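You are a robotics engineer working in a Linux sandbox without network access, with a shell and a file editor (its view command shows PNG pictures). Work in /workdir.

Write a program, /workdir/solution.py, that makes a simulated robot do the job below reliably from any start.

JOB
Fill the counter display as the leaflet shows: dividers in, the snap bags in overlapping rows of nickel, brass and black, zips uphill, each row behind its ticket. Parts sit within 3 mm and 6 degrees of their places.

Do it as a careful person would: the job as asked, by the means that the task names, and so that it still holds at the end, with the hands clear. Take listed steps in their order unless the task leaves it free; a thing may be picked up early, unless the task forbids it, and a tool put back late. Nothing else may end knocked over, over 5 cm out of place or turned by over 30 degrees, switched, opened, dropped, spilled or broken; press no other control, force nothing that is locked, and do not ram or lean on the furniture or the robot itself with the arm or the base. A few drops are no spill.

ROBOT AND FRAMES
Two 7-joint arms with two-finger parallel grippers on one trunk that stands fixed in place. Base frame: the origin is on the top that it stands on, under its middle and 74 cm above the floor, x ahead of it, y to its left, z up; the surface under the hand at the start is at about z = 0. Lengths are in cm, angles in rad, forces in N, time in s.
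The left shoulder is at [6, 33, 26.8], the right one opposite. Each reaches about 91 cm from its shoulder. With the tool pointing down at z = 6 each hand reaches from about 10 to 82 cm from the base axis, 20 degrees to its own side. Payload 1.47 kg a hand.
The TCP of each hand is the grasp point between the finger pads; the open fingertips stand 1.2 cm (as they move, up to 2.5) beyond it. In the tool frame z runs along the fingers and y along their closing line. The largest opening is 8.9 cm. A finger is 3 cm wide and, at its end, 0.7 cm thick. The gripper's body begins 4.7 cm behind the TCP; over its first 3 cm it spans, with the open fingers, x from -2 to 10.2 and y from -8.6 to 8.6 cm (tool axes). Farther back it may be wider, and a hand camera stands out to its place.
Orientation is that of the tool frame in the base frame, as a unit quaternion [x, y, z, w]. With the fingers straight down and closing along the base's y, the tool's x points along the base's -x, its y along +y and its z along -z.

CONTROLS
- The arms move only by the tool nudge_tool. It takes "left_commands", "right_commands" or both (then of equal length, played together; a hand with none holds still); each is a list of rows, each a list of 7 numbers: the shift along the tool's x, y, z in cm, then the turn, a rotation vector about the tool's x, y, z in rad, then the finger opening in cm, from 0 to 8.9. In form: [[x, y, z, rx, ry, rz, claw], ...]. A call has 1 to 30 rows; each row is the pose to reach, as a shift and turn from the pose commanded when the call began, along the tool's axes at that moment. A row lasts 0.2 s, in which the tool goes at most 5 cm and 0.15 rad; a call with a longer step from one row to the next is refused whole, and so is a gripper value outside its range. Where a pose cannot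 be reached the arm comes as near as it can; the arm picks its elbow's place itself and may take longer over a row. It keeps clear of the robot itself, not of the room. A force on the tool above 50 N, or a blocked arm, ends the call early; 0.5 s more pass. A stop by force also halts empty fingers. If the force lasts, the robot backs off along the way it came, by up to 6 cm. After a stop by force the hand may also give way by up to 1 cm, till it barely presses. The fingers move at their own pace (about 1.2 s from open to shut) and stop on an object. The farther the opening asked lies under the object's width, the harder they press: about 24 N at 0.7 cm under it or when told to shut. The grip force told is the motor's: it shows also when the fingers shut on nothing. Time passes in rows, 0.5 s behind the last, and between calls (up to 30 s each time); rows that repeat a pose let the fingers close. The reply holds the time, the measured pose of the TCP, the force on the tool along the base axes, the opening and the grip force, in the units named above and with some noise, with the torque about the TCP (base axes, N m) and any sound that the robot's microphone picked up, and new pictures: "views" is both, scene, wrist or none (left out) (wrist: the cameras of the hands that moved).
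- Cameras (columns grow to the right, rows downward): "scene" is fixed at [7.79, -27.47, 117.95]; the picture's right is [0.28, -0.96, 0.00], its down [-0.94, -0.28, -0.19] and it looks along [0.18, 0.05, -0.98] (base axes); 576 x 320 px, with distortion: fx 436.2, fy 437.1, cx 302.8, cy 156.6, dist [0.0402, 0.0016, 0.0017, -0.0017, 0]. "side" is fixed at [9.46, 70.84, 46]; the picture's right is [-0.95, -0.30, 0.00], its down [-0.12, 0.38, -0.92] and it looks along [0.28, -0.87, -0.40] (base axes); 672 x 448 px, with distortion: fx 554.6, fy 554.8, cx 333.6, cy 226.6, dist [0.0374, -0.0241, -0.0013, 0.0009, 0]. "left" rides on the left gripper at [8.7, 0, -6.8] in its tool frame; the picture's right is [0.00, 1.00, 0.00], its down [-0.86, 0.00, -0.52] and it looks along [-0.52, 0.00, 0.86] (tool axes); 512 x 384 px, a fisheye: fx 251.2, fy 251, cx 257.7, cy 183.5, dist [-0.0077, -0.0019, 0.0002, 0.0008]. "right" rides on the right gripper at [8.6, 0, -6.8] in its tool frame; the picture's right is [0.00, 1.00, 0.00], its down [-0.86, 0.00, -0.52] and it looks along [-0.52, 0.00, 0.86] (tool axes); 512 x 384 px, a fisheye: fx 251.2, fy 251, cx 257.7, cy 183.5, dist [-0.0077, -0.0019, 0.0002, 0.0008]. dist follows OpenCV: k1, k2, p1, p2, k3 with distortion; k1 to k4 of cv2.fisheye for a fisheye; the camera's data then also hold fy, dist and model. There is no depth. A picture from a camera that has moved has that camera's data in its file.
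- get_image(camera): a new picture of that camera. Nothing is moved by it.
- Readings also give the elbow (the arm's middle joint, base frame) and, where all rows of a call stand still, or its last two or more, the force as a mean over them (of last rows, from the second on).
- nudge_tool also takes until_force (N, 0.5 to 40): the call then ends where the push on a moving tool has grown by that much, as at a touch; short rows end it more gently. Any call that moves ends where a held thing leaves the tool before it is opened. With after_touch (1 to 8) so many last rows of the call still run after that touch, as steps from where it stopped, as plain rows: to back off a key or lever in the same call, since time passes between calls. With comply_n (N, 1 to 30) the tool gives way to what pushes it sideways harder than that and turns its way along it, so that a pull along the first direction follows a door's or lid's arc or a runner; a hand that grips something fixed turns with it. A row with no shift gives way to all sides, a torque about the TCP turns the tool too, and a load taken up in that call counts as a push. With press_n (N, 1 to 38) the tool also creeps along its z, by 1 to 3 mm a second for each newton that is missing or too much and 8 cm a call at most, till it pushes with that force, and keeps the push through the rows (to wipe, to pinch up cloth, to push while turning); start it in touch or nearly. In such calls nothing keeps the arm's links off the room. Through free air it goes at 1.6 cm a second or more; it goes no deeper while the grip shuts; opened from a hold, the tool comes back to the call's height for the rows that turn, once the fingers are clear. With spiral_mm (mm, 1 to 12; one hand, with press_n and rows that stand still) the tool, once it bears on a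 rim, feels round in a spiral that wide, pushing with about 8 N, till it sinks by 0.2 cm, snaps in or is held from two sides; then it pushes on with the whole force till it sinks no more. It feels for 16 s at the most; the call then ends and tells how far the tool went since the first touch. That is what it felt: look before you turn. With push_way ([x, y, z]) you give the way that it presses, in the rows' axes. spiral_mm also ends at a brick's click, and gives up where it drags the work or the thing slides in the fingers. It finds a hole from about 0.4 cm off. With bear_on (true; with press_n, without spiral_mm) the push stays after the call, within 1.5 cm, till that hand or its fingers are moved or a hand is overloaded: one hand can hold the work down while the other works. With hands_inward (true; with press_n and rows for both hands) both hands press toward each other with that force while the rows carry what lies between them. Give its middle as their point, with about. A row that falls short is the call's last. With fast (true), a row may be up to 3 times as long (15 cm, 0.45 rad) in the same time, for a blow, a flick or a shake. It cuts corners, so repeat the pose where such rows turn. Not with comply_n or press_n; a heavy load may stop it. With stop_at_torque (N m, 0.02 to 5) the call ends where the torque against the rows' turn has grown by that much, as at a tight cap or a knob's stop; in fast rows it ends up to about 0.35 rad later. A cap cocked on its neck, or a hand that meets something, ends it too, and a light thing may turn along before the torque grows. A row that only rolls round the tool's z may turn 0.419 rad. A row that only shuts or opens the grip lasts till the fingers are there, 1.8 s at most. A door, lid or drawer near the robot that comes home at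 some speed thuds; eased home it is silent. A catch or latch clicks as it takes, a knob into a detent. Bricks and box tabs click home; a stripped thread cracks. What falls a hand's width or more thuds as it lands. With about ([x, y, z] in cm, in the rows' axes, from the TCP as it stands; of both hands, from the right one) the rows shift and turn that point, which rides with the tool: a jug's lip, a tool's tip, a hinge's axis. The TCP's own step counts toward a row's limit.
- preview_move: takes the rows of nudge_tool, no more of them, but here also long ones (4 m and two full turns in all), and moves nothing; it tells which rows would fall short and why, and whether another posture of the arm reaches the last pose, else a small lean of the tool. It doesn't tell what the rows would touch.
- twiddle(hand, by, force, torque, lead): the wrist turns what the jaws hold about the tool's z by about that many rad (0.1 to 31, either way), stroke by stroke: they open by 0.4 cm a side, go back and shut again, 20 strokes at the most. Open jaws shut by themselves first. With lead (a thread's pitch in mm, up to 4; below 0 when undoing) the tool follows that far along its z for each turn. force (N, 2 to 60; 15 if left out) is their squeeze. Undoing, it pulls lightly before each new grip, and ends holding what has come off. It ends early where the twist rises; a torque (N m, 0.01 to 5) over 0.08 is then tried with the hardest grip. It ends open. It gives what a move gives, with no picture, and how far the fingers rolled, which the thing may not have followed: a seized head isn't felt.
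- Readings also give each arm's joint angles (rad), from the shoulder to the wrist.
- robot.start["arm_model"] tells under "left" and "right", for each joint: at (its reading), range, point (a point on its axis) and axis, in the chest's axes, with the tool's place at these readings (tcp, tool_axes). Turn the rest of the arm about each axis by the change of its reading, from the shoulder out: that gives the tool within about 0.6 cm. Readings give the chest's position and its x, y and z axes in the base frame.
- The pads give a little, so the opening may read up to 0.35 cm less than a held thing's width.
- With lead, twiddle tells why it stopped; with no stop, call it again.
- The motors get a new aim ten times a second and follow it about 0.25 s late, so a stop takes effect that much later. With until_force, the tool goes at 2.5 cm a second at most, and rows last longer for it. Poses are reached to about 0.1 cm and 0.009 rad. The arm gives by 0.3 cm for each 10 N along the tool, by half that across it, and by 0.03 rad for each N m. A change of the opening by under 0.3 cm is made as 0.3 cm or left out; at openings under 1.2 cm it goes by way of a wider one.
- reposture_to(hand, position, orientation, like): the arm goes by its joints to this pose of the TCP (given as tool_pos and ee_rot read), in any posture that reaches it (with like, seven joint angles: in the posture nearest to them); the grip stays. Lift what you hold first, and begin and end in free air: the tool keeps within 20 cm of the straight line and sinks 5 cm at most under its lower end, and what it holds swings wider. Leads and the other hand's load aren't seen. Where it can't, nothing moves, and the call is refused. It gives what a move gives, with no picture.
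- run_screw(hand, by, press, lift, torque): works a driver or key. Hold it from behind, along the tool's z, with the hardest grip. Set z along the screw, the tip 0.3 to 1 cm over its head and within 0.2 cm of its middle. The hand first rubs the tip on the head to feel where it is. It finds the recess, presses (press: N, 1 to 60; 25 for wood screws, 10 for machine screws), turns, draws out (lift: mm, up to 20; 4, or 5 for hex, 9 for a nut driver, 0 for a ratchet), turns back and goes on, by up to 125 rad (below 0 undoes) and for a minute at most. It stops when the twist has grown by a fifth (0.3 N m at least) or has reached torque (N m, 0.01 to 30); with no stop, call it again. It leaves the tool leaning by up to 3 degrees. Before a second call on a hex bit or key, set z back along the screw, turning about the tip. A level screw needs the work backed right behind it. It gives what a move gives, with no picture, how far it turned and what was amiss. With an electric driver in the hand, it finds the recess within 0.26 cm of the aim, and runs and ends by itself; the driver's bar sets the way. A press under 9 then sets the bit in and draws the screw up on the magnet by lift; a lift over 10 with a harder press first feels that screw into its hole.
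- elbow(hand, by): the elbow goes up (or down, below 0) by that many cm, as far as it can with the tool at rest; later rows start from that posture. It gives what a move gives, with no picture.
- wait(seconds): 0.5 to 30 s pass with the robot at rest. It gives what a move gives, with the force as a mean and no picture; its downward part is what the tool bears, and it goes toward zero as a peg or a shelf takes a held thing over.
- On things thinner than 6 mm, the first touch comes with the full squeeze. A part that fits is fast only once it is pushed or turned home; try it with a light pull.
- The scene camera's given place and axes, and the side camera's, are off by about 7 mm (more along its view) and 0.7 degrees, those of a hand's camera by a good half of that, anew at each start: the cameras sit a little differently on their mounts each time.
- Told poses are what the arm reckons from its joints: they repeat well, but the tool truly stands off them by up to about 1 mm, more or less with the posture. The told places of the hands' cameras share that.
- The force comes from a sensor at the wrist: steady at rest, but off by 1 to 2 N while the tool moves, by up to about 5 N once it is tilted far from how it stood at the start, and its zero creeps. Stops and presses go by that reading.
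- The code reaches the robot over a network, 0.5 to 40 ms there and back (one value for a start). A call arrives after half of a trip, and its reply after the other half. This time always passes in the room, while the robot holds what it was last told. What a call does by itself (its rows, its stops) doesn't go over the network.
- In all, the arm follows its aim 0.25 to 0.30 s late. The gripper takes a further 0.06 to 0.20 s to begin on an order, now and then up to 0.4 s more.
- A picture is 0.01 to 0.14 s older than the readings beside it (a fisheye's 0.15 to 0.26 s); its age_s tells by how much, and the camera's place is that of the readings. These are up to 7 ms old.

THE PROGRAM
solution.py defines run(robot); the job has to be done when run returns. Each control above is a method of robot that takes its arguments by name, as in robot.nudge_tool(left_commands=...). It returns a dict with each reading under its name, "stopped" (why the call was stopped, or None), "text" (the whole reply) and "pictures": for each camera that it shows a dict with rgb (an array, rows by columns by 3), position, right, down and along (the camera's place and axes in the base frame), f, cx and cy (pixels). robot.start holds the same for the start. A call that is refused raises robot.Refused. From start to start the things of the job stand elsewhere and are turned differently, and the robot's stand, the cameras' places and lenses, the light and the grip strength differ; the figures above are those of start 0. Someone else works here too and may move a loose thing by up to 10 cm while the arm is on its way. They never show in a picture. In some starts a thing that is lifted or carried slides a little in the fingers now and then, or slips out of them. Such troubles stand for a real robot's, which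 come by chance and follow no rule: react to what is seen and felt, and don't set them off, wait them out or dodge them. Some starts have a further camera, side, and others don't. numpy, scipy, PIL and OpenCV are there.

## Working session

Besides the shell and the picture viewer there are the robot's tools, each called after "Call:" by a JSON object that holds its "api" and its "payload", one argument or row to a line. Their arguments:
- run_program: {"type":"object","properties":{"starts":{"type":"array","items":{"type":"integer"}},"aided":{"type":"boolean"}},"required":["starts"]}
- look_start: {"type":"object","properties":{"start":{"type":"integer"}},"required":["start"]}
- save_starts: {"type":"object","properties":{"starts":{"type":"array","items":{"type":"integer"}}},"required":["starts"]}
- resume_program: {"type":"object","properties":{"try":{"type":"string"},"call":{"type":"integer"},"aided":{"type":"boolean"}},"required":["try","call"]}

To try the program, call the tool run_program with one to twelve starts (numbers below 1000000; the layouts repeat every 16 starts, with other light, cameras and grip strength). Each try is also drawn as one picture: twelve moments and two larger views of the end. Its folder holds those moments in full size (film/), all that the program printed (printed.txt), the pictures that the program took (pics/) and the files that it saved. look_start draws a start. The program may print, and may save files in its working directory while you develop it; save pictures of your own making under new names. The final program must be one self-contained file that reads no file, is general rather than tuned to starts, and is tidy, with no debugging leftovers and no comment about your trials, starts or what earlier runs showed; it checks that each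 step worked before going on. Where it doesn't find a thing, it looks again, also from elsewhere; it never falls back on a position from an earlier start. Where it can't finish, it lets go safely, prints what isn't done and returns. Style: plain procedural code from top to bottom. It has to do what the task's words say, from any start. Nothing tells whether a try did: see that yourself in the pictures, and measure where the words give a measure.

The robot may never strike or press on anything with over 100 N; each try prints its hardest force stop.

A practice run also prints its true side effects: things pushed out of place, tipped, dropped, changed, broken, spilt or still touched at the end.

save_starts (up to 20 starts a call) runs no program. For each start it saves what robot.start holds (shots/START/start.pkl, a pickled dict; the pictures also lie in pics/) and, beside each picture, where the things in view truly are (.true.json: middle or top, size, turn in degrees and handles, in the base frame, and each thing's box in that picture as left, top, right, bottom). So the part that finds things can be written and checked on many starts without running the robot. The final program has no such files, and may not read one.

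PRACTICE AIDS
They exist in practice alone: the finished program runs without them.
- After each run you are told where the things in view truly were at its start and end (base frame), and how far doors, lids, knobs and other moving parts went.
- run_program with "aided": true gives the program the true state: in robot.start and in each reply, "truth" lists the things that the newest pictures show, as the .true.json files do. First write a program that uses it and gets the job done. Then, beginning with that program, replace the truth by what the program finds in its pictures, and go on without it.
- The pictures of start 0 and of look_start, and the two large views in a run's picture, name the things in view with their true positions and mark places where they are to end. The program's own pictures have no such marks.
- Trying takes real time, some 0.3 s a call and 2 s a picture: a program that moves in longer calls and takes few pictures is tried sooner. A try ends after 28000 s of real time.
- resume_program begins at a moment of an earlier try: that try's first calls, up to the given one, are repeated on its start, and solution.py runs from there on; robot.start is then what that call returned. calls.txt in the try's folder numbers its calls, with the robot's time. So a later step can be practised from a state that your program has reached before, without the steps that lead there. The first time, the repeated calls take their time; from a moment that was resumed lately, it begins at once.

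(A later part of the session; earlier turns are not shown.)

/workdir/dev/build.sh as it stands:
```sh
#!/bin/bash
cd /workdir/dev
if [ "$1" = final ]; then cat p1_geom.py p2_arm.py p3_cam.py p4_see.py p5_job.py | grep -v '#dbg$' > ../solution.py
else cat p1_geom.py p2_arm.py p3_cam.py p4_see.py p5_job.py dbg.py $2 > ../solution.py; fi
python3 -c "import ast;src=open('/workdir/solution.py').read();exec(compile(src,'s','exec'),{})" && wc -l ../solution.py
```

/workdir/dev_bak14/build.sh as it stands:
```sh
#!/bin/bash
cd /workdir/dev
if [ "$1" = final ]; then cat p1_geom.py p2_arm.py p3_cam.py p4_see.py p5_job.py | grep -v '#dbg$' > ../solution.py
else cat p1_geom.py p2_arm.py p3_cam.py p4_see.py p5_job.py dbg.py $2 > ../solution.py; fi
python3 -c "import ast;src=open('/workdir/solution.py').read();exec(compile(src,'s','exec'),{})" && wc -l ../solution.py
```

```bash
cd /workdir; for s in 202 206 203 200 61 197 194 192 198; do echo "== $s"; grep -E "RECOVERED|GAVE UP|spiral|stands high|rubbed|SETBACK|insert failed" runs/050_start$s/notes.txt | sed 's/^\[[0-9|]*\] *//' | cut -c1-60 | tr '\n' ';'; echo; done; echo; sed -n 3,75p runs/050_start204/notes.txt | cut -c1-170
```

```text
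== 202
spiral [ 0.42 -0.28 -0.04] 8.200000000000003;stands high by -0.80 True;stands high by -0.00 True;RECOVERED brass ticket 0;spiral [ 0.39 -0.15 -1.01] 19.900000000000006;stands high by -0.05 True;RECOVERED black ticket 0;spiral [ 0.19 -0.17  0.00] 5.300000000000011;stands high by -0.01 True;RECOVERED nickel ticket 0;
== 206
spiral [-0.21  0.12 -1.08] 5.8999999999999915;stands high by -0.04 True;RECOVERED brass ticket 0;SETBACK the black ticket slipped out of the fingers;stands high by -0.02 True;RECOVERED black ticket 1;spiral [ 0.02 -0.14 -1.04] 3.9000000000000057;stands high by -0.02 True;RECOVERED nickel ticket 0;
== 203
SETBACK the brass ticket slipped out of the fingers;spiral [-0.11  0.01 -1.10] 5.1000000000000085;stands high by -0.07 True;RECOVERED brass ticket 1;SETBACK the black ticket slipped out of the fingers;spiral [-0.17 -0.20 -1.11] 5.099999999999994;stands high by -0.08 True;RECOVERED black ticket 1;SETBACK the nickel ticket slipped out of the fingers;SETBACK the fingers missed the nickel ticket;spiral [-0.14 -0.25 -1.06] 6.100000000000023;stands high by -0.03 True;RECOVERED nickel ticket 2;
== 200
spiral [ 0.05  0.01 -0.93] 3.0;stands high by -0.07 True;RECOVERED brass ticket 0;spiral [-0.12 -0.18 -1.06] 4.5;stands high by -0.04 True;RECOVERED black ticket 0;SETBACK the nickel ticket slipped out of the fingers;spiral [ 0.13 -0.36 -0.03] 11.300000000000011;stands high by -0.03 True;RECOVERED nickel ticket 1;
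== 61
spiral [ 0.56 -0.33 -0.02] 17.099999999999994;insert failed (0, 0);spiral [ 0.06  0.10 -1.03] 4.200000000000003;stands high by -0.08 True;RECOVERED brass ticket 0;spiral [ 0.21  0.68 -1.11] 5.299999999999983;stands high by -0.08 True;RECOVERED black ticket 0;spiral [-0.07  0.07 -1.03] 2.5999999999999943;stands high by -0.03 True;RECOVERED nickel ticket 0;
== 197
spiral [-0.10  0.15 -1.11] 4.1000000000000085;stands high by 0.01 True;RECOVERED brass ticket 0;spiral [-0.02 -0.18 -1.05] 4.599999999999994;stands high by 0.00 True;RECOVERED black ticket 0;spiral [ 0.04 -0.31 -1.11] 6.599999999999994;stands high by 0.00 True;RECOVERED nickel ticket 0;
== 194
spiral [ 0.23  0.09 -1.09] 5.6000000000000085;stands high by -0.01 True;RECOVERED brass ticket 0;spiral [-0.14 -0.03 -0.98] 7.3999999999999915;stands high by 0.00 True;RECOVERED black ticket 0;spiral [-0.30 -0.16 -1.09] 6.900000000000006;stands high by 0.03 True;RECOVERED nickel ticket 0;
== 192
spiral [ 0.19  0.01 -1.12] 5.3999999999999915;stands high by -0.05 True;RECOVERED brass ticket 0;spiral [-0.02  0.14 -1.11] 5.6000000000000085;stands high by -0.03 True;RECOVERED black ticket 0;spiral [ 0.15 -0.29 -1.09] 6.5;stands high by -0.04 True;RECOVERED nickel ticket 0;
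== 198
spiral [-0.22 -0.21 -1.11] 9.599999999999994;stands high by -0.03 True;RECOVERED brass ticket 0;spiral [-0.04  0.08 -1.08] 3.200000000000017;stands high by -0.06 True;RECOVERED black ticket 0;spiral [-0.21 -0.02 -1.07] 4.799999999999983;stands high by 0.02 True;RECOVERED nickel ticket 0;

[6|30] guesses brass ticket ['0.70 (34,-40)', '0.61 (22,19)', '0.59 (29,25)', '0.45 (34,-43)', '0.42 (32,-2)']
[7|35]   plate 1.00 11 [ 33.60 -40.19  -0.02] err [-0.01  0.10] -0.7
[7|35] brass ticket at [ 33.60 -40.19   0.00] plan right [ 0.00  0.00 -1.00] [-0.25 -0.48  0.00  2.83 -0.00  0.79  1.33]
[8|40]   plate 1.00 5 [ 33.54 -40.19  -0.00] err [-0.01  0.04] 0.1
[8|45] SAG 0.8468543684422253
[8|47]   gripped 0.2 24.1 [-0.1, 0.1, 0.2]
[9|54]   held 1.00 4 [ 0.06  0.00 -0.70] [ 0.02 -0.00  0.02] 0.2 TRUE [-0.03 -0.02 -0.87] tilt 0
[9|54]   display 1.00 [ 38.85 -17.71   0.04] 87.44
[10|56]   held 1.00 4 [ 0.06 -0.00 -0.68] [-0.02  0.00 -0.00] 0.2 TRUE [-0.03 -0.03 -0.85] tilt 0
[10|56]   display 0.97 [ 38.84 -17.76   0.07] 87.37
[10|56] OFF [-0.06  0.01  0.00]
[10|59]   lower short 1.99 [-0.2, 0.1, 0.6]
[10|60]   lower short 1.99 [-0.4, -0.1, 0.5]
[10|60] STOP nudge_tool stopped in row 2 (right hand): it sank and bears again, or is held from two sides; the commanded pose is now the measured one
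[10|60]   spiral [-0.04  0.20 -1.07] 4.500000000000007
[10|71]   lower short 0.78 [-0.3, 0.4, 1.5]
[10|72]   lower short 0.78 [-0.1, 0.1, 1.4]
[10|72]   stands high by -0.02 True
[11|75]   display 0.96 [ 38.87 -17.73   0.03] 87.44
[11|75]   TRUE [ -0.03 -10.51   2.40] yaw -0 tilt 0
[11|75] RECOVERED brass ticket 0
[11|75] guesses black ticket []
[12|79]   plate 1.00 11 [ 33.75 -47.93  -0.01] err [-0.07  0.25] -0.7
[13|81]   plate 0.82 9 [ 33.62 -48.02  -0.01] err [0.02 0.12] -3.4
[13|81] black ticket at [ 33.62 -48.02   0.00] plan right [ 0.00  0.00 -1.00] [-0.50 -0.36  0.00  2.74 -0.00  0.76  1.13]
[14|86]   plate 0.80 4 [ 33.33 -48.01  -0.00] err [ 0.01 -0.17] 0.1
[14|90] SAG 0.935936928354879
[14|93]   gripped 0.2 24.4 [-0.3, 0.2, 0.0]
[15|99]   held 0.50 2 [0.29 0.22 0.00] [ 0.02 -0.00  1.53] 0.2 TRUE [-0.09  0.06 -1.02] tilt 0
[15|99]   display 0.98 [ 38.83 -17.80  -0.01] 87.29
[16|102]   held 0.00 0 [0.00 0.00 0.00] [0.00 0.00 0.00] 0.2 TRUE [-0.03  0.01 -1.05] tilt 0
[16|102]   display 1.00 [ 38.83 -17.80   0.06] 87.33
[16|102] OFF [0.07 0.04 0.00]
[16|105]   lower short 1.14 [0.0, 0.3, 1.0]
[16|106]   lower short 1.14 [0.1, 0.2, 0.8]
[16|106]   spiral [ 0.14 -0.45 -0.04] 17.10000000000001
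[16|123]   insert failed (0, 0)
[17|127]   held 0.00 0 [0.00 0.00 0.00] [0.00 0.00 0.00] 0.2 TRUE [-0.10 -0.01 -1.02] tilt 1
[17|127]   display 0.47 [ 39.07 -18.68  -0.53] 89.58
[17|127] SETBACK the display is out of sight
[17|133]   lower short 5.97 [-1.3, 0.9, -0.2]
[17|134]   lower short 5.83 [-0.9, 1.1, 0.2]
[21|150]   plate? 0.77 36 [ 33.55 -47.78   6.27] [-0.01  0.22  0.98] ink 0.192 0.000 0.10
[21|150]   plate? 0.59 44 [ 22.69 -45.33   1.20] [0.08 0.95 0.29] ink 0.116 0.100 0.39
[21|150]   plate? 0.52 35 [ 33.10 -47.95   7.73] [ 0.76 -0.15 -0.64] ink 0.280 0.150 0.84
[21|150]   plate? 0.66 21 [ 33.05 -55.89   1.72] [-0.09  0.02  1.00] ink 0.069 0.000 0.45
[21|150]   fallen [ 33.55 -47.78   6.27] up [-0.01  0.22  0.98] normal [ 1.00 -0.02  0.01] [([33.5, -47.8, 6.3], -92.0, 12)]
[21|150] black ticket at [ 33.58 -48.26   4.14] plan right [ 0.00  0.00 -1.00] [-0.36 -0.54  0.00  2.77 -0.27  0.84  1.40]
[22|159]   plate 0.40 2 [ 33.66 -48.27   4.14] err [0.46 0.18] -4.2
[22|159] SETBACK the black ticket is no longer where it was
[26|171]   plate? 0.73 37 [ 33.55 -47.78   6.26] [-0.01  0.21  0.98] ink 0.188 0.000 0.12
[26|171]   plate? 0.53 40 [ 22.62 -45.29   0.87] [0.11 0.99 0.12] ink 0.105 0.098 0.40
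[26|171]   fallen [ 33.55 -47.78   6.26] up [-0.01  0.21  0.98] normal [ 1.00 -0.02  0.01] [([33.5, -47.8, 6.3], -92.0, 12)]
[26|171] black ticket at [ 33.57 -48.23   4.13] plan right [ 0.00  0.00 -1.00] [-0.37 -0.54  0.00  2.77 -0.26  0.84  1.39]
[27|179]   plate 0.80 4 [ 33.70 -48.24   4.13] err [0.43 0.22] -0.2
[27|184]   lower short 0.52 [-0.4, 0.4, 0.3]
[27|186]   lower short 0.50 [-0.8, 0.5, 1.4]
[27|187]   gripped 0.2 24.6 [0.1, 0.2, -0.2]
[28|194]   held 1.00 4 [ 0.05  0.00 -0.56] [ 0.04 -0.00  0.02] 0.2 TRUE [ 0.12 -0.05 -0.44] tilt 0
[28|194]   display 0.00 [ 39.14 -17.80   0.03] 88.55
[28|194] SETBACK the display is out of sight
[28|202]   lower short 1.97 [-0.6, 0.1, 0.7]
[28|203]   lower short 1.97 [-0.9, 0.3, 0.9]
[32|219]   plate? 0.73 35 [ 33.72 -47.91   6.25] [0.00 0.21 0.98] ink 0.195 0.000 0.10
[32|219]   plate? 0.61 45 [ 22.67 -44.52   0.80] [-0.14 -0.99 -0.04] ink 0.120 0.100 0.40
[32|219]   fallen [ 33.72 -47.91   6.25] up [0.00 0.21 0.98] normal [ 1.00 -0.00 -0.00] [([33.7, -47.9, 6.3], -91.0, 12)]
[32|219] black ticket at [ 33.71 -48.36   4.12] plan right [ 0.00  0.00 -1.00] [-0.37 -0.52  0.00  2.75 -0.26  0.85  1.37]
[33|227]   plate 0.60 3 [ 33.89 -48.36   4.12] err [0.46 0.20] -0.6
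[33|232]   lower short 0.53 [-0.3, 0.6, 0.5]
[33|233]   lower short 0.52 [-0.4, 0.8, 0.7]
[33|234]   gripped 0.2 24.5 [-0.1, 0.1, 0.0]
[34|241]   held 1.00 4 [ 0.04 -0.10 -0.49] [-0.03  0.00 -0.68] 0.2 TRUE [ 0.06  0.02 -0.55] tilt 1
[34|241]   display 0.95 [ 41.22 -17.75   0.06] 85.88
```

```bash
cd /workdir/dev; ./build.sh final; python lint.py; cd ..; awk 'length>120{print FILENAME": "FNR": "length}' solution.py; grep -nE "note\(|dbg|truth|open\(|pickle|import " solution.py; wc -l solution.py; diff final_v1.py solution.py | grep -c '^[<>]'; cp solution.py final_v2.py; rm -rf dev_bak15; cp -r dev dev_bak15; sed -n '/^def run(robot)/,$p' solution.py
```

```text
1889 ../solution.py
once: ['fall short', 'arm_model', 'point', '_finger_gap', 'text', "robot's body", ' ticket', ' bag', 'two sides', 'the fallen ', ' is out of reach', 'no ', 'chest position', 'axis', 'tcp', 'at', '_joint angles', 'position', 'model', 'soft_l1', ' has fallen over', ' over', 'Not finished:', 'Not in place:', 'chest axes', '_tool_pos', 'fy', 'cx', 'cy', ', ', '_ee_rot', 'down', 'along', 'tool_axes']
undefined: set()
6:from itertools import product
8:import cv2
9:import numpy as np
10:from scipy import ndimage
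11:from scipy.optimize import least_squares
12:from scipy.spatial import ConvexHull
13:from scipy.spatial.distance import cdist
14:from scipy.spatial.transform import Rotation
1889 solution.py
106
def run(robot):
    st = begin(robot)
    dividers = [divider(), divider()]
    bags = [bag(finish, tier) for tier in (2, 1, 0) for finish in FINISHES]
    tickets = [ticket(finish) for finish in ('brass', 'black', 'nickel')]
    try:
        survey(st)
        for part in dividers + bags:
            fill(st, part)
        check_dividers(st)
        for part in tickets:
            fill(st, part)
    except (Setback, robot.Refused) as reason:
        print('Not finished:', reason)
        print('Not in place:', ', '.join(part['name'] for part in (dividers + bags + tickets)[len(st['done']):]))
    withdraw(st)
```

Call:
{"api": "run_program", "payload": {
  "starts": [207,208,209,210,212,213,214,215,216,217,218,227]
}}

```text
start 207: the program ran to its end; ended at 622 s after 471 calls; force stops 0; side effects: none; picture: runs/051_start207/film.png
truly, at the start (base frame, cm): counter display middle [36.6, -20.2, 2.3], turned 15.0 degrees; nickel snap bag middle [12.4, -10.8, 0.9], turned 56.0 degrees; nickel snap bag middle [46.9, 9.4, 0.9], turned -81.0 degrees; nickel snap bag middle [20.0, -57.3, 0.9], turned -75.0 degrees; brass snap bag middle [15.5, 16.8, 0.9], turned -96.0 degrees; brass snap bag middle [27.2, -1.1, 0.9], turned -80.0 degrees; brass snap bag middle [24.8, -41.4, 0.9], turned -89.0 degrees; black snap bag middle [15.0, 4.4, 0.9], turned -56.0 degrees; black snap bag middle [27.6, 16.0, 0.9], turned 121.0 degrees; black snap bag middle [19.6, -48.9, 0.9], turned -85.0 degrees; row divider middle [40.4, -47.5, 2.7], turned -6.0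 degrees; row divider middle [44.0, -47.9, 2.7], turned -6.0 degrees; nickel ticket middle [33.5, -55.8, 2.2], turned -90.0 degrees; brass ticket middle [33.5, -40.2, 2.2], turned -90.0 degrees; black ticket middle [33.5, -48.0, 2.2], turned -90.0 degrees; white snap cap middle [27.8, -72.6, 0.9], turned -90.0 degrees
truly, at the end (base frame, cm): counter display middle [36.4, -20.4, 2.3], turned 14.0 degrees; nickel snap bag middle [29.7, -27.2, 3.2], turned 14.0 degrees; nickel snap bag middle [26.9, -16.0, 3.2], turned 14.0 degrees; nickel snap bag middle [28.3, -21.6, 3.2], turned 14.0 degrees; brass snap bag middle [36.3, -19.7, 3.2], turned 14.0 degrees; brass snap bag middle [35.0, -14.0, 3.2], turned 14.0 degrees; brass snap bag middle [37.6, -25.3, 3.2], turned 14.0 degrees; black snap bag middle [44.2, -17.7, 3.2], turned 14.0 degrees; black snap bag middle [42.9, -12.1, 3.2], turned 14.0 degrees; black snap bag middle [45.7, -23.3, 3.2], turned 14.0 degrees; row divider middle [40.2, -18.6, 2.9], turned 14.0 degrees; row divider middle [32.2, -20.5, 2.9], turned 14.0 degrees; nickel ticket middle [30.9, -32.5, 2.4], turned 14.0 degrees; brass ticket middle [38.9, -30.6, 2.4], turned 14.0 degrees; black ticket middle [46.9, -28.7, 2.4], turned 14.0 degrees; cloth fence middle [14.5, 83.0, 0.5], turned -90.0 degrees

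start 208: the program ran to its end; ended at 728 s after 529 calls; force stops 0; side effects: none; picture: runs/051_start208/film.png
truly, at the start (base frame, cm): counter display middle [28.5, -19.9, 2.3], turned -80.0 degrees; nickel snap bag middle [22.3, 0.0, 0.9], turned -80.0 degrees; nickel snap bag middle [38.5, 9.4, 0.9], turned -94.0 degrees; nickel snap bag middle [15.8, -56.4, 0.9], turned -79.0 degrees; brass snap bag middle [24.5, 18.8, 0.9], turned -117.0 degrees; brass snap bag middle [37.9, 0.6, 0.9], turned -91.0 degrees; brass snap bag middle [25.9, -40.8, 0.9], turned 90.0 degrees; black snap bag middle [20.9, 9.1, 0.9], turned -74.0 degrees; black snap bag middle [44.1, 18.7, 0.9], turned -73.0 degrees; black snap bag middle [19.7, -47.9, 0.9], turned -93.0 degrees; row divider middle [49.6, -46.9, 2.7], turned -22.0 degrees; row divider middle [53.0, -48.3, 2.7], turned -22.0 degrees; nickel ticket middle [35.4, -55.9, 2.2], turned -98.0 degrees; brass ticket middle [37.6, -40.5, 2.2], turned -98.0 degrees; black ticket middle [36.5, -48.2, 2.2], turned -98.0 degrees; counter display leaflet middle [58.6, -11.0, 13.3], turned -98.0 degrees
truly, at the end (base frame, cm): counter display middle [28.6, -19.9, 2.3], turned -80.0 degrees; nickel snap bag middle [27.9, -11.6, 3.2], turned -80.0 degrees; nickel snap bag middle [33.6, -10.6, 3.2], turned -80.0 degrees; nickel snap bag middle [22.2, -12.7, 3.2], turned -80.0 degrees; brass snap bag middle [35.1, -18.7, 3.2], turned -80.0 degrees; brass snap bag middle [29.3, -19.7, 3.2], turned -80.0 degrees; brass snap bag middle [23.6, -20.7, 3.2], turned -80.0 degrees; black snap bag middle [30.8, -27.9, 3.2], turned -80.0 degrees; black snap bag middle [36.5, -26.8, 3.2], turned -80.0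 degrees; black snap bag middle [25.1, -28.9, 3.2], turned -80.0 degrees; row divider middle [28.8, -15.7, 2.9], turned 100.0 degrees; row divider middle [30.3, -23.8, 2.9], turned 100.0 degrees; nickel ticket middle [16.8, -13.6, 2.4], turned -80.0 degrees; brass ticket middle [18.3, -21.7, 2.4], turned -80.0 degrees; black ticket middle [19.7, -29.8, 2.4], turned -80.0 degrees; white snap cap middle [27.8, -72.6, 0.9], turned -90.0 degrees

start 209: the program ran to its end; ended at 946 s after 686 calls; force stops 0; side effects: none; picture: runs/051_start209/film.png
truly, at the start (base frame, cm): counter display middle [35.8, -19.7, 2.3], turned 19.0 degrees; nickel snap bag middle [19.0, 0.8, 0.9], turned -96.0 degrees; nickel snap bag middle [37.6, 8.6, 0.9], turned -88.0 degrees; nickel snap bag middle [18.9, -56.4, 0.9], turned -98.0 degrees; brass snap bag middle [16.8, 17.5, 0.9], turned -92.0 degrees; brass snap bag middle [40.4, 0.0, 0.9], turned -85.0 degrees; brass snap bag middle [22.0, -40.8, 0.9], turned -88.0 degrees; black snap bag middle [21.9, 10.2, 0.9], turned -87.0 degrees; black snap bag middle [36.7, 17.9, 0.9], turned -17.0 degrees; black snap bag middle [21.9, -47.7, 0.9], turned -91.0 degrees; row divider middle [45.9, -50.6, 2.7], turned -3.0 degrees; row divider middle [49.5, -50.8, 2.7], turned -3.0 degrees; nickel ticket middle [34.8, -56.0, 2.2], turned -84.0 degrees; brass ticket middle [33.0, -40.5, 2.2], turned -84.0 degrees; black ticket middle [33.9, -48.3, 2.2], turned -84.0 degrees; white snap cap middle [27.8, -72.6, 0.9], turned -90.0 degrees
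truly, at the end (base frame, cm): counter display middle [35.5, -19.8, 2.3], turned 19.0 degrees; nickel snap bag middle [27.6, -21.7, 3.2], turned 19.0 degrees; nickel snap bag middle [25.7, -16.2, 3.2], turned 19.0 degrees; nickel snap bag middle [29.5, -27.2, 3.2], turned 19.0 degrees; brass snap bag middle [37.3, -24.5, 3.2], turned 19.0 degrees; brass snap bag middle [33.4, -13.6, 3.2], turned 19.0 degrees; brass snap bag middle [35.3, -19.1, 3.2], turned 19.0 degrees; black snap bag middle [43.1, -16.4, 3.2], turned 19.0 degrees; black snap bag middle [41.1, -10.9, 3.2], turned 19.0 degrees; black snap bag middle [45.0, -21.9, 3.2], turned 19.0 degrees; row divider middle [39.1, -17.7, 2.9], turned 19.0 degrees; row divider middle [31.4, -20.3, 2.9], turned 19.0 degrees; nickel ticket middle [30.4, -31.9, 2.4], turned 19.0 degrees; brass ticket middle [39.0, -29.7, 2.4], turned 19.0 degrees; black ticket middle [46.7, -27.0, 2.4], turned 19.0 degrees; cloth fence middle [14.5, 83.0, 0.5], turned -90.0 degrees

start 210: the program ran to its end; ended at 702 s after 516 calls; force stops 0; side effects: none; picture: runs/051_start210/film.png
truly, at the start (base frame, cm): counter display middle [35.9, -18.2, 2.3], turned -172.0 degrees; nickel snap bag middle [14.7, -9.3, 0.9], turned -113.0 degrees; nickel snap bag middle [47.1, 6.9, 0.9], turned -98.0 degrees; nickel snap bag middle [19.9, -57.7, 0.9], turned -78.0 degrees; brass snap bag middle [17.5, 16.5, 0.9], turned -103.0 degrees; brass snap bag middle [34.3, -0.7, 0.9], turned -91.0 degrees; brass snap bag middle [21.2, -36.8, 0.9], turned -84.0 degrees; black snap bag middle [18.6, 4.6, 0.9], turned -75.0 degrees; black snap bag middle [37.9, 16.5, 0.9], turned -123.0 degrees; black snap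 bag middle [22.2, -46.1, 0.9], turned -125.0 degrees; row divider middle [46.1, -48.2, 2.7], turned 31.0 degrees; row divider middle [49.2, -46.4, 2.7], turned 31.0 degrees; nickel ticket middle [33.9, -53.0, 2.2], turned -86.0 degrees; brass ticket middle [33.0, -37.4, 2.2], turned -86.0 degrees; black ticket middle [33.4, -45.2, 2.2], turned -86.0 degrees; counter display leaflet middle [64.1, -12.3, 13.3], turned -88.0 degrees
truly, at the end (base frame, cm): counter display middle [35.9, -18.2, 2.3], turned -172.0 degrees; nickel snap bag middle [43.3, -12.0, 3.2], turned -172.0 degrees; nickel snap bag middle [45.0, -23.5, 3.2], turned -172.0 degrees; nickel snap bag middle [44.2, -17.7, 3.2], turned -172.0 degrees; brass snap bag middle [36.0, -18.9, 3.2], turned -172.0 degrees; brass snap bag middle [36.9, -24.7, 3.2], turned -172.0 degrees; brass snap bag middle [35.2, -13.2, 3.2], turned -172.0 degrees; black snap bag middle [27.0, -14.4, 3.2], turned -172.0 degrees; black snap bag middle [28.7, -25.9, 3.2], turned -172.0 degrees; black snap bag middle [27.8, -20.1, 3.2], turned -172.0 degrees; row divider middle [31.9, -19.6, 2.9], turned 8.0 degrees; row divider middle [40.1, -18.5, 2.9], turned 8.0 degrees; nickel ticket middle [42.5, -6.6, 2.4], turned -172.0 degrees; brass ticket middle [34.4, -7.8, 2.4], turned -172.0 degrees; black ticket middle [26.3, -9.0, 2.4], turned -171.0 degrees; cloth fence middle [14.5, 83.0, 0.5], turned -90.0 degrees

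start 212: the program ran to its end; ended at 577 s after 450 calls; force stops 0; side effects: none; picture: runs/051_start212/film.png
truly, at the start (base frame, cm): counter display middle [27.5, -19.5, 2.3], turned 180.0 degrees; nickel snap bag middle [20.0, -1.9, 0.9], turned -87.0 degrees; nickel snap bag middle [37.9, 9.6, 0.9], turned -96.0 degrees; nickel snap bag middle [20.9, -57.5, 0.9], turned -82.0 degrees; brass snap bag middle [20.7, 20.1, 0.9], turned -74.0 degrees; brass snap bag middle [37.8, -2.3, 0.9], turned -75.0 degrees; brass snap bag middle [21.0, -37.5, 0.9], turned -63.0 degrees; black snap bag middle [13.1, 6.0, 0.9], turned -97.0 degrees; black snap bag middle [44.6, 19.2, 0.9], turned -77.0 degrees; black snap bag middle [17.5, -46.4, 0.9], turned -91.0 degrees; row divider middle [41.0, -46.3, 2.7], turned 11.0 degrees; row divider middle [44.6, -45.7, 2.7], turned 11.0 degrees; nickel ticket middle [32.6, -54.9, 2.2], turned -91.0 degrees; brass ticket middle [32.8, -39.3, 2.2], turned -91.0 degrees; black ticket middle [32.7, -47.1, 2.2], turned -91.0 degrees; counter display leaflet middle [61.8, -17.5, 13.3], turned -85.0 degrees
truly, at the end (base frame, cm): counter display middle [27.4, -19.4, 2.3], turned -180.0 degrees; nickel snap bag middle [35.5, -20.1, 3.2], turned -180.0 degrees; nickel snap bag middle [35.6, -25.9, 3.2], turned -180.0 degrees; nickel snap bag middle [35.6, -14.3, 3.2], turned -180.0 degrees; brass snap bag middle [27.4, -14.4, 3.2], turned -180.0 degrees; brass snap bag middle [27.4, -20.2, 3.2], turned -180.0 degrees; brass snap bag middle [27.4, -26.0, 3.2], turned -180.0 degrees; black snap bag middle [19.2, -20.2, 3.2], turned -180.0 degrees; black snap bag middle [19.2, -14.4, 3.2], turned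 -180.0 degrees; black snap bag middle [19.1, -26.0, 3.2], turned -180.0 degrees; row divider middle [23.3, -20.3, 2.9], turned -180.0 degrees; row divider middle [31.5, -20.3, 2.9], turned 0.0 degrees; nickel ticket middle [35.5, -8.9, 2.4], turned -180.0 degrees; brass ticket middle [27.4, -8.9, 2.4], turned -180.0 degrees; black ticket middle [19.1, -9.0, 2.4], turned -180.0 degrees; cloth fence middle [14.5, 83.0, 0.5], turned -90.0 degrees

start 213: the program ran to its end; ended at 642 s after 482 calls; force stops 0; side effects: none; picture: runs/051_start213/film.png
truly, at the start (base frame, cm): counter display middle [33.0, -19.9, 2.3], turned -89.0 degrees; nickel snap bag middle [16.9, -6.1, 0.9], turned 177.0 degrees; nickel snap bag middle [37.6, 9.1, 0.9], turned -104.0 degrees; nickel snap bag middle [17.0, -60.4, 0.9], turned 118.0 degrees; brass snap bag middle [10.6, 12.6, 0.9], turned -116.0 degrees; brass snap bag middle [36.9, -2.5, 0.9], turned -81.0 degrees; brass snap bag middle [20.4, -40.4, 0.9], turned -96.0 degrees; black snap bag middle [25.3, 11.5, 0.9], turned -88.0 degrees; black snap bag middle [24.8, 19.2, 0.9], turned -88.0 degrees; black snap bag middle [18.1, -50.8, 0.9], turned -73.0 degrees; row divider middle [40.1, -45.4, 2.7], turned 2.0 degrees; row divider middle [43.7, -45.3, 2.7], turned 2.0 degrees; nickel ticket middle [32.5, -57.6, 2.2], turned -93.0 degrees; brass ticket middle [33.2, -42.1, 2.2], turned -93.0 degrees; black ticket middle [32.8, -49.8, 2.2], turned -93.0 degrees; white snap cap middle [27.8, -72.6, 0.9], turned -90.0 degrees
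truly, at the end (base frame, cm): counter display middle [33.0, -19.9, 2.3], turned -90.0 degrees; nickel snap bag middle [33.7, -11.7, 3.2], turned -90.0 degrees; nickel snap bag middle [39.5, -11.6, 3.2], turned -90.0 degrees; nickel snap bag middle [27.9, -11.5, 3.2], turned -90.0 degrees; brass snap bag middle [33.8, -19.8, 3.2], turned -90.0 degrees; brass snap bag middle [39.6, -19.7, 3.2], turned -90.0 degrees; brass snap bag middle [28.0, -19.9, 3.2], turned -90.0 degrees; black snap bag middle [39.6, -28.0, 3.2], turned -90.0 degrees; black snap bag middle [33.8, -28.0, 3.2], turned -90.0 degrees; black snap bag middle [28.0, -28.1, 3.2], turned -90.0 degrees; row divider middle [34.0, -23.9, 2.9], turned 90.0 degrees; row divider middle [33.9, -15.8, 2.9], turned 90.0 degrees; nickel ticket middle [22.5, -11.7, 2.4], turned -90.0 degrees; brass ticket middle [22.5, -20.0, 2.4], turned -90.0 degrees; black ticket middle [22.6, -28.1, 2.4], turned -89.0 degrees; cloth fence middle [14.5, 83.0, 0.5], turned -90.0 degrees

start 214: the program ran to its end; ended at 525 s after 384 calls; force stops 0; side effects: none; picture: runs/051_start214/film.png
truly, at the start (base frame, cm): counter display middle [32.9, -18.0, 2.3], turned -89.0 degrees; nickel snap bag middle [12.1, -11.5, 0.9], turned -72.0 degrees; nickel snap bag middle [48.7, 1.6, 0.9], turned -103.0 degrees; nickel snap bag middle [16.7, -58.6, 0.9], turned -109.0 degrees; brass snap bag middle [12.7, 14.5, 0.9], turned 160.0 degrees; brass snap bag middle [36.4, 4.3, 0.9], turned -95.0 degrees; brass snap bag middle [17.5, -37.6, 0.9], turned 161.0 degrees; black snap bag middle [13.3, 3.2, 0.9], turned -85.0 degrees; black snap bag middle [28.0, 19.9, 0.9], turned -95.0 degrees;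 black snap bag middle [17.0, -48.2, 0.9], turned -105.0 degrees; row divider middle [42.6, -48.2, 2.7], turned -12.0 degrees; row divider middle [46.1, -48.9, 2.7], turned -12.0 degrees; nickel ticket middle [32.4, -56.8, 2.2], turned -90.0 degrees; brass ticket middle [32.5, -41.2, 2.2], turned -90.0 degrees; black ticket middle [32.4, -49.0, 2.2], turned -90.0 degrees; counter display leaflet middle [63.5, -25.5, 13.3], turned -91.0 degrees
truly, at the end (base frame, cm): counter display middle [32.9, -18.0, 2.3], turned -89.0 degrees; nickel snap bag middle [27.8, -9.8, 3.2], turned -90.0 degrees; nickel snap bag middle [39.4, -9.7, 3.2], turned -89.0 degrees; nickel snap bag middle [33.6, -9.8, 3.2], turned -90.0 degrees; brass snap bag middle [33.6, -18.0, 3.2], turned -89.0 degrees; brass snap bag middle [39.5, -18.0, 3.2], turned -89.0 degrees; brass snap bag middle [27.9, -18.0, 3.2], turned -89.0 degrees; black snap bag middle [9.8, 0.1, 0.9], turned -87.0 degrees; black snap bag middle [39.6, -26.3, 3.2], turned -89.0 degrees; black snap bag middle [33.7, -26.3, 3.2], turned -90.0 degrees; row divider middle [33.8, -22.1, 2.9], turned 90.0 degrees; row divider middle [33.8, -13.9, 2.9], turned 90.0 degrees; nickel ticket middle [32.4, -56.8, 2.2], turned -90.0 degrees; brass ticket middle [32.5, -41.2, 2.2], turned -90.0 degrees; black ticket middle [32.4, -49.0, 2.2], turned -90.0 degrees; cloth fence middle [14.5, 83.0, 0.5], turned -90.0 degrees
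Not finished: no black bag can be found and brought to its place
Not in place: black bag, brass ticket, black ticket, nickel ticket

start 215: the program ran to its end; ended at 635 s after 489 calls; force stops 0; side effects: none; picture: runs/051_start215/film.png
truly, at the start (base frame, cm): counter display middle [31.5, -18.4, 2.3], turned -83.0 degrees; nickel snap bag middle [20.8, 0.6, 0.9], turned -92.0 degrees; nickel snap bag middle [38.6, 7.9, 0.9], turned -91.0 degrees; nickel snap bag middle [12.9, -48.0, 0.9], turned -82.0 degrees; brass snap bag middle [13.8, 17.1, 0.9], turned -112.0 degrees; brass snap bag middle [31.6, 0.6, 0.9], turned -97.0 degrees; brass snap bag middle [19.6, -39.0, 0.9], turned 96.0 degrees; black snap bag middle [19.6, 7.8, 0.9], turned -91.0 degrees; black snap bag middle [35.1, 15.1, 0.9], turned -92.0 degrees; black snap bag middle [23.8, -50.0, 0.9], turned -87.0 degrees; row divider middle [39.0, -48.0, 2.7], turned 0.0 degrees; row divider middle [42.6, -48.0, 2.7], turned 0.0 degrees; nickel ticket middle [33.5, -55.8, 2.2], turned -90.0 degrees; brass ticket middle [33.5, -40.2, 2.2], turned -90.0 degrees; black ticket middle [33.5, -48.0, 2.2], turned -90.0 degrees; counter display leaflet middle [57.1, -22.3, 13.3], turned -86.0 degrees
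truly, at the end (base frame, cm): counter display middle [31.5, -18.4, 2.3], turned -83.0 degrees; nickel snap bag middle [31.3, -10.1, 3.2], turned -83.0 degrees; nickel snap bag middle [37.0, -9.5, 3.2], turned -83.0 degrees; nickel snap bag middle [25.5, -10.8, 3.2], turned -83.0 degrees; brass snap bag middle [32.2, -18.3, 3.2], turned -83.0 degrees; brass snap bag middle [38.0, -17.6, 3.2], turned -83.0 degrees; brass snap bag middle [26.5, -18.9, 3.2], turned -83.0 degrees; black snap bag middle [33.2, -26.5, 3.2], turned -83.0 degrees; black snap bag middle [38.9, -25.9, 3.2], turned -83.0 degrees; black snap bag middle [27.4, -27.1, 3.2], turned -83.0 degrees; row divider middle [32.9, -22.4, 2.9], turned 97.0 degrees; row divider middle [31.9, -14.3, 2.9], turned 97.0 degrees; nickel ticket middle [20.1, -11.4, 2.4], turned -83.0 degrees; brass ticket middle [21.1, -19.6, 2.4], turned -83.0 degrees; black ticket middle [22.0, -27.8, 2.4], turned -84.0 degrees; white snap cap middle [27.8, -72.6, 0.9], turned -90.0 degrees

start 216: the program ran to its end; ended at 749 s after 543 calls; force stops 0; side effects: none; picture: runs/051_start216/film.png
truly, at the start (base frame, cm): counter display middle [36.7, -20.9, 2.3], turned -91.0 degrees; nickel snap bag middle [18.3, -1.3, 0.9], turned -85.0 degrees; nickel snap bag middle [40.8, 8.6, 0.9], turned -74.0 degrees; nickel snap bag middle [18.6, -57.1, 0.9], turned -85.0 degrees; brass snap bag middle [14.1, 18.1, 0.9], turned -65.0 degrees; brass snap bag middle [37.5, -2.7, 0.9], turned -85.0 degrees; brass snap bag middle [17.8, -30.7, 0.9], turned -91.0 degrees; black snap bag middle [25.5, 10.3, 0.9], turned -96.0 degrees; black snap bag middle [43.3, 19.3, 0.9], turned -114.0 degrees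; black snap bag middle [24.4, -48.3, 0.9], turned -117.0 degrees; row divider middle [43.3, -49.6, 2.7], turned -23.0 degrees; row divider middle [46.7, -51.0, 2.7], turned -23.0 degrees; nickel ticket middle [33.5, -55.8, 2.2], turned -90.0 degrees; brass ticket middle [33.5, -40.2, 2.2], turned -90.0 degrees; black ticket middle [33.5, -48.0, 2.2], turned -90.0 degrees; counter display leaflet middle [66.8, -24.2, 13.3], turned -92.0 degrees
truly, at the end (base frame, cm): counter display middle [36.7, -20.9, 2.3], turned -91.0 degrees; nickel snap bag middle [37.7, -12.6, 3.2], turned -91.0 degrees; nickel snap bag middle [43.4, -12.8, 3.2], turned -91.0 degrees; nickel snap bag middle [31.9, -12.4, 3.2], turned -91.0 degrees; brass snap bag middle [43.3, -21.0, 3.2], turned -91.0 degrees; brass snap bag middle [37.5, -20.9, 3.2], turned -91.0 degrees; brass snap bag middle [31.7, -20.8, 3.2], turned -91.0 degrees; black snap bag middle [37.3, -29.2, 3.2], turned -91.0 degrees; black snap bag middle [43.1, -29.2, 3.2], turned -91.0 degrees; black snap bag middle [31.5, -28.9, 3.2], turned -91.0 degrees; row divider middle [37.8, -16.8, 2.9], turned 89.0 degrees; row divider middle [37.6, -25.0, 2.9], turned 89.0 degrees; nickel ticket middle [26.4, -12.5, 2.4], turned -91.0 degrees; brass ticket middle [26.3, -20.7, 2.4], turned -91.0 degrees; black ticket middle [26.1, -28.9, 2.4], turned -91.0 degrees; white snap cap middle [27.8, -72.6, 0.9], turned -90.0 degrees

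start 217: the program ran to its end; ended at 627 s after 463 calls; force stops 0; side effects: none; picture: runs/051_start217/film.png
truly, at the start (base frame, cm): counter display middle [33.8, -19.4, 2.3], turned -88.0 degrees; nickel snap bag middle [11.8, -4.8, 0.9], turned -49.0 degrees; nickel snap bag middle [49.4, 8.8, 0.9], turned -73.0 degrees; nickel snap bag middle [20.6, -57.8, 0.9], turned -113.0 degrees; brass snap bag middle [15.1, 17.6, 0.9], turned -49.0 degrees; brass snap bag middle [35.6, 4.7, 0.9], turned -67.0 degrees; brass snap bag middle [23.1, -39.5, 0.9], turned -99.0 degrees; black snap bag middle [19.9, 5.5, 0.9], turned -103.0 degrees; black snap bag middle [43.0, 18.4, 0.9], turned -89.0 degrees; black snap bag middle [17.5, -48.1, 0.9], turned -101.0 degrees; row divider middle [40.9, -45.8, 2.7], turned 4.0 degrees; row divider middle [44.5, -45.5, 2.7], turned 4.0 degrees; nickel ticket middle [34.0, -55.1, 2.2], turned -86.0 degrees; brass ticket middle [33.1, -39.6, 2.2], turned -86.0 degrees; black ticket middle [33.5, -47.3, 2.2], turned -86.0 degrees; counter display leaflet middle [60.5, -28.1, 13.3], turned -87.0 degrees
truly, at the end (base frame, cm): counter display middle [33.6, -19.6, 2.3], turned -87.0 degrees; nickel snap bag middle [33.8, -11.4, 3.2], turned -87.0 degrees; nickel snap bag middle [39.6, -11.1, 3.2], turned -87.0 degrees; nickel snap bag middle [28.0, -11.7, 3.2], turned -87.0 degrees; brass snap bag middle [28.5, -19.9, 3.2], turned -87.0 degrees; brass snap bag middle [40.1, -19.1, 3.2], turned -87.0 degrees; brass snap bag middle [34.3, -19.6, 3.2], turned -87.0 degrees; black snap bag middle [34.8, -27.8, 3.2], turned -87.0 degrees; black snap bag middle [40.6, -27.3, 3.2], turned -87.0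 degrees; black snap bag middle [29.0, -28.1, 3.2], turned -87.0 degrees; row divider middle [34.8, -23.7, 2.9], turned 93.0 degrees; row divider middle [34.3, -15.5, 2.9], turned 93.0 degrees; nickel ticket middle [22.6, -12.0, 2.4], turned -87.0 degrees; brass ticket middle [23.1, -20.2, 2.4], turned -87.0 degrees; black ticket middle [23.5, -28.4, 2.4], turned -87.0 degrees; white snap cap middle [27.8, -72.6, 0.9], turned -90.0 degrees

start 218: the program ran to its end; ended at 749 s after 528 calls; force stops 0; side effects: none; picture: runs/051_start218/film.png
truly, at the start (base frame, cm): counter display middle [26.9, -20.4, 2.3], turned -96.0 degrees; nickel snap bag middle [22.5, -2.1, 0.9], turned 91.0 degrees; nickel snap bag middle [37.2, 8.6, 0.9], turned -94.0 degrees; nickel snap bag middle [21.1, -57.6, 0.9], turned -81.0 degrees; brass snap bag middle [22.9, 19.7, 0.9], turned -74.0 degrees; brass snap bag middle [33.7, -1.9, 0.9], turned -89.0 degrees; brass snap bag middle [19.4, -39.9, 0.9], turned -73.0 degrees; black snap bag middle [14.2, 7.4, 0.9], turned 121.0 degrees; black snap bag middle [48.8, 14.6, 0.9], turned -83.0 degrees; black snap bag middle [20.4, -50.1, 0.9], turned 89.0 degrees; row divider middle [41.3, -48.4, 2.7], turned -7.0 degrees; row divider middle [44.8, -48.8, 2.7], turned -7.0 degrees; nickel ticket middle [32.8, -55.4, 2.2], turned -94.0 degrees; brass ticket middle [33.9, -39.9, 2.2], turned -94.0 degrees; black ticket middle [33.4, -47.7, 2.2], turned -94.0 degrees; white snap cap middle [27.8, -72.6, 0.9], turned -90.0 degrees
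truly, at the end (base frame, cm): counter display middle [27.0, -20.7, 2.3], turned -96.0 degrees; nickel snap bag middle [28.6, -12.5, 3.2], turned -96.0 degrees; nickel snap bag middle [34.4, -13.2, 3.2], turned -96.0 degrees; nickel snap bag middle [22.8, -11.9, 3.2], turned -96.0 degrees; brass snap bag middle [27.8, -20.7, 3.2], turned -96.0 degrees; brass snap bag middle [33.5, -21.3, 3.2], turned -96.0 degrees; brass snap bag middle [22.0, -20.1, 3.2], turned -96.0 degrees; black snap bag middle [21.2, -28.4, 3.2], turned -96.0 degrees; black snap bag middle [32.7, -29.5, 3.2], turned -96.0 degrees; black snap bag middle [26.9, -28.9, 3.2], turned -96.0 degrees; row divider middle [28.3, -16.7, 2.9], turned 84.0 degrees; row divider middle [27.5, -24.8, 2.9], turned 84.0 degrees; nickel ticket middle [17.4, -11.4, 2.4], turned -96.0 degrees; brass ticket middle [16.6, -19.6, 2.4], turned -96.0 degrees; black ticket middle [15.7, -27.7, 2.4], turned -96.0 degrees; white snap cap middle [27.8, -72.6, 0.9], turned -90.0 degrees

start 227: the program ran to its end; ended at 640 s after 484 calls; force stops 0; side effects: none; picture: runs/051_start227/film.png
truly, at the start (base frame, cm): counter display middle [27.7, 55.5, 2.3], turned -99.0 degrees; nickel snap bag middle [19.0, 75.0, 0.9], turned -78.0 degrees; nickel snap bag middle [33.1, 82.4, 0.9], turned -85.0 degrees; nickel snap bag middle [5.1, 20.9, 0.9], turned 91.0 degrees; brass snap bag middle [11.8, 93.4, 0.9], turned -132.0 degrees; brass snap bag middle [34.1, 74.3, 0.9], turned -97.0 degrees; brass snap bag middle [19.8, 35.7, 0.9], turned -95.0 degrees; black snap bag middle [15.1, 83.0, 0.9], turned -94.0 degrees; black snap bag middle [41.9, 91.4, 0.9], turned 102.0 degrees;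 black snap bag middle [18.0, 26.2, 0.9], turned -106.0 degrees; row divider middle [35.4, 25.5, 2.7], turned 7.0 degrees; row divider middle [39.0, 26.0, 2.7], turned 7.0 degrees; nickel ticket middle [28.5, 19.2, 2.2], turned -90.0 degrees; brass ticket middle [28.5, 34.8, 2.2], turned -90.0 degrees; black ticket middle [28.5, 27.0, 2.2], turned -90.0 degrees; blue snap cap middle [33.2, 7.6, 0.9], turned -90.0 degrees
truly, at the end (base frame, cm): counter display middle [27.8, 55.5, 2.3], turned -99.0 degrees; nickel snap bag middle [29.8, 63.5, 3.2], turned -99.0 degrees; nickel snap bag middle [35.5, 62.6, 3.2], turned -99.0 degrees; nickel snap bag middle [24.1, 64.5, 3.2], turned -99.0 degrees; brass snap bag middle [34.2, 54.5, 3.2], turned -99.0 degrees; brass snap bag middle [28.5, 55.4, 3.2], turned -99.0 degrees; brass snap bag middle [22.8, 56.3, 3.2], turned -99.0 degrees; black snap bag middle [27.2, 47.2, 3.2], turned -99.0 degrees; black snap bag middle [32.9, 46.3, 3.2], turned -99.0 degrees; black snap bag middle [21.5, 48.1, 3.2], turned -99.0 degrees; row divider middle [28.0, 51.3, 2.9], turned 81.0 degrees; row divider middle [29.4, 59.4, 2.9], turned 81.0 degrees; nickel ticket middle [18.7, 65.3, 2.4], turned -99.0 degrees; brass ticket middle [17.4, 57.1, 2.4], turned -99.0 degrees; black ticket middle [16.1, 49.1, 2.4], turned -99.0 degrees
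```

```bash
cd /workdir/dev; cat chk.py; python chk.py <<'E'
207 36.4 -20.4 14|29.7 -27.2 26.9 -16.0 28.3 -21.6 36.3 -19.7 35.0 -14.0 37.6 -25.3 44.2 -17.7 42.9 -12.1 45.7 -23.3|40.2 -18.6 32.2 -20.5|30.9 -32.5 38.9 -30.6 46.9 -28.7
208 28.6 -19.9 -80|27.9 -11.6 33.6 -10.6 22.2 -12.7 35.1 -18.7 29.3 -19.7 23.6 -20.7 30.8 -27.9 36.5 -26.8 25.1 -28.9|28.8 -15.7 30.3 -23.8|16.8 -13.6 18.3 -21.7 19.7 -29.8
209 35.5 -19.8 19|27.6 -21.7 25.7 -16.2 29.5 -27.2 37.3 -24.5 33.4 -13.6 35.3 -19.1 43.1 -16.4 41.1 -10.9 45.0 -21.9|39.1 -17.7 31.4 -20.3|30.4 -31.9 39.0 -29.7 46.7 -27.0
210 35.9 -18.2 -172|43.3 -12.0 45.0 -23.5 44.2 -17.7 36.0 -18.9 36.9 -24.7 35.2 -13.2 27.0 -14.4 28.7 -25.9 27.8 -20.1|31.9 -19.6 40.1 -18.5|42.5 -6.6 34.4 -7.8 26.3 -9.0
212 27.4 -19.4 -180|35.5 -20.1 35.6 -25.9 35.6 -14.3 27.4 -14.4 27.4 -20.2 27.4 -26.0 19.2 -20.2 19.2 -14.4 19.1 -26.0|23.3 -20.3 31.5 -20.3|35.5 -8.9 27.4 -8.9 19.1 -9.0
213 33.0 -19.9 -90|33.7 -11.7 39.5 -11.6 27.9 -11.5 33.8 -19.8 39.6 -19.7 28.0 -19.9 39.6 -28.0 33.8 -28.0 28.0 -28.1|34.0 -23.9 33.9 -15.8|22.5 -11.7 22.5 -20.0 22.6 -28.1
215 31.5 -18.4 -83|31.3 -10.1 37.0 -9.5 25.5 -10.8 32.2 -18.3 38.0 -17.6 26.5 -18.9 33.2 -26.5 38.9 -25.9 27.4 -27.1|32.9 -22.4 31.9 -14.3|20.1 -11.4 21.1 -19.6 22.0 -27.8
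216 36.7 -20.9 -91|37.7 -12.6 43.4 -12.8 31.9 -12.4 43.3 -21.0 37.5 -20.9 31.7 -20.8 37.3 -29.2 43.1 -29.2 31.5 -28.9|37.8 -16.8 37.6 -25.0|26.4 -12.5 26.3 -20.7 26.1 -28.9
217 33.6 -19.6 -87|33.8 -11.4 39.6 -11.1 28.0 -11.7 28.5 -19.9 40.1 -19.1 34.3 -19.6 34.8 -27.8 40.6 -27.3 29.0 -28.1|34.8 -23.7 34.3 -15.5|22.6 -12.0 23.1 -20.2 23.5 -28.4
218 27.0 -20.7 -96|28.6 -12.5 34.4 -13.2 22.8 -11.9 27.8 -20.7 33.5 -21.3 22.0 -20.1 21.2 -28.4 32.7 -29.5 26.9 -28.9|28.3 -16.7 27.5 -24.8|17.4 -11.4 16.6 -19.6 15.7 -27.7
227 27.8 55.5 -99|29.8 63.5 35.5 62.6 24.1 64.5 34.2 54.5 28.5 55.4 22.8 56.3 27.2 47.2 32.9 46.3 21.5 48.1|28.0 51.3 29.4 59.4|18.7 65.3 17.4 57.1 16.1 49.1
E
cd ..; tail -32 runs/051_start209/calls.txt | cut -c1-160; ls runs/051_start209/pics | grep png | sort -n | tail -12 | tr '\n' ' '; echo;  ls runs/051_start214/pics | grep png | sort -n | tail -40 | tr '\n' ' '
```

```text
import sys,numpy as np
from scipy.optimize import least_squares
# line: start | display x y yaw | 9 bags (nickel, brass, black) x y | 2 dividers | 3 tickets
for l in sys.stdin:
    if not l.strip(): continue
    v=[float(x) for x in l.replace('|',' ').replace(',',' ').split()]; s=int(v[0]); D=np.array(v[1:4]); P=np.array(v[4:]).reshape(-1,2)
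    def loc(d):
        a=np.radians(d[2]); R=np.array([[np.cos(a),-np.sin(a)],[np.sin(a),np.cos(a)]]); return (P-d[:2])@R
    L=loc(D); T=[]
    for i,p in enumerate(L):
        if i<9: T.append([(-8.25,0,8.25)[i//3],min((6.55,.75,-5.05),key=lambda y:abs(y-p[1]))])
        elif i<11: T.append([4.136*np.sign(p[0]),.9])
        else: T.append([(-8.25,0,8.25)[i-11],-10.6])
    T=np.array(T); assert len({tuple(t) for t in T})==14
    # the display's pose is only told to 0.1 cm / 1 degree: refine within that rounding from the slotted parts
    d=least_squares(lambda d:(loc(d)-T)[9:].ravel(),D,bounds=(D-[.05,.05,.5],D+[.05,.05,.5])).x
    e=np.linalg.norm(loc(d)-T,axis=1); print(s,'bags %.2f dividers %.2f tickets %.2f'%(e[:9].max(),e[9:11].max(),e[11:].max()),'worst',(loc(d)-T)[e.argmax()].round(2),e.argmax())
207 bags 0.12 dividers 0.10 tickets 0.09 worst [ 0.12 -0.04] 0
208 bags 0.10 dividers 0.06 tickets 0.09 worst [-0.06 -0.08] 4
209 bags 0.27 dividers 0.18 tickets 0.79 worst [-0.39  0.68] 11
210 bags 0.11 dividers 0.12 tickets 0.11 worst [ 0.01 -0.12] 9
212 bags 0.16 dividers 0.08 tickets 0.13 worst [ 0.15 -0.06] 0
213 bags 0.15 dividers 0.09 tickets 0.12 worst [-0.14 -0.04] 2
215 bags 0.12 dividers 0.12 tickets 0.08 worst [ 0.01 -0.12] 1
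216 bags 0.16 dividers 0.08 tickets 0.15 worst [-0.15  0.04] 2
217 bags 0.22 dividers 0.05 tickets 0.05 worst [-0.22 -0.03] 7
218 bags 0.09 dividers 0.09 tickets 0.10 worst [0.03 0.1 ] 12
227 bags 0.13 dividers 0.08 tickets 0.08 worst [-0.   -0.13] 1
655 874.9 s nudge_tool
656 875.9 s nudge_tool
657 892.8 s nudge_tool
658 894.8 s nudge_tool
659 895.7 s nudge_tool
660 896.7 s wait
661 896.7 s get_image
662 898.8 s nudge_tool
663 900.8 s nudge_tool
664 901.8 s nudge_tool
665 918.9 s nudge_tool
666 920.9 s nudge_tool
667 921.6 s nudge_tool
668 922.6 s wait
669 922.6 s get_image
670 924.3 s nudge_tool
671 925.6 s nudge_tool
672 926.5 s nudge_tool
673 931.7 s nudge_tool
674 932.6 s nudge_tool
675 934.0 s nudge_tool
676 934.0 s preview_move
677 935.1 s nudge_tool
678 936.1 s nudge_tool
679 938.0 s nudge_tool
680 939.0 s nudge_tool
681 940.1 s nudge_tool
682 941.1 s nudge_tool
683 942.1 s wait
684 942.1 s get_image
685 944.7 s reposture_to
686 946.2 s reposture_to
664_right.png 678_right.png 681_right.png 684_right.png 687_right.png 690_right.png 695_right.png 703_right.png 706_right.png 715_right.png 724_right.png 739_right.png 
221_right.png 225_right.png 237_right.png 250_right.png 256_right.png 260_right.png 266_right.png 276_right.png 279_right.png 282_right.png 289_right.png 298_right.png 305_right.png 308_right.png 313_right.png 323_right.png 329_right.png 333_right.png 344_right.png 350_right.png 360_right.png 366_right.png 369_right.png 374_right.png 378_right.png 381_right.png 384_right.png 387_right.png 390_right.png 393_right.png 398_right.png 401_right.png 404_right.png 407_right.png 410_right.png 413_right.png 416_right.png 421_right.png 424_right.png 427_right.png 
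```

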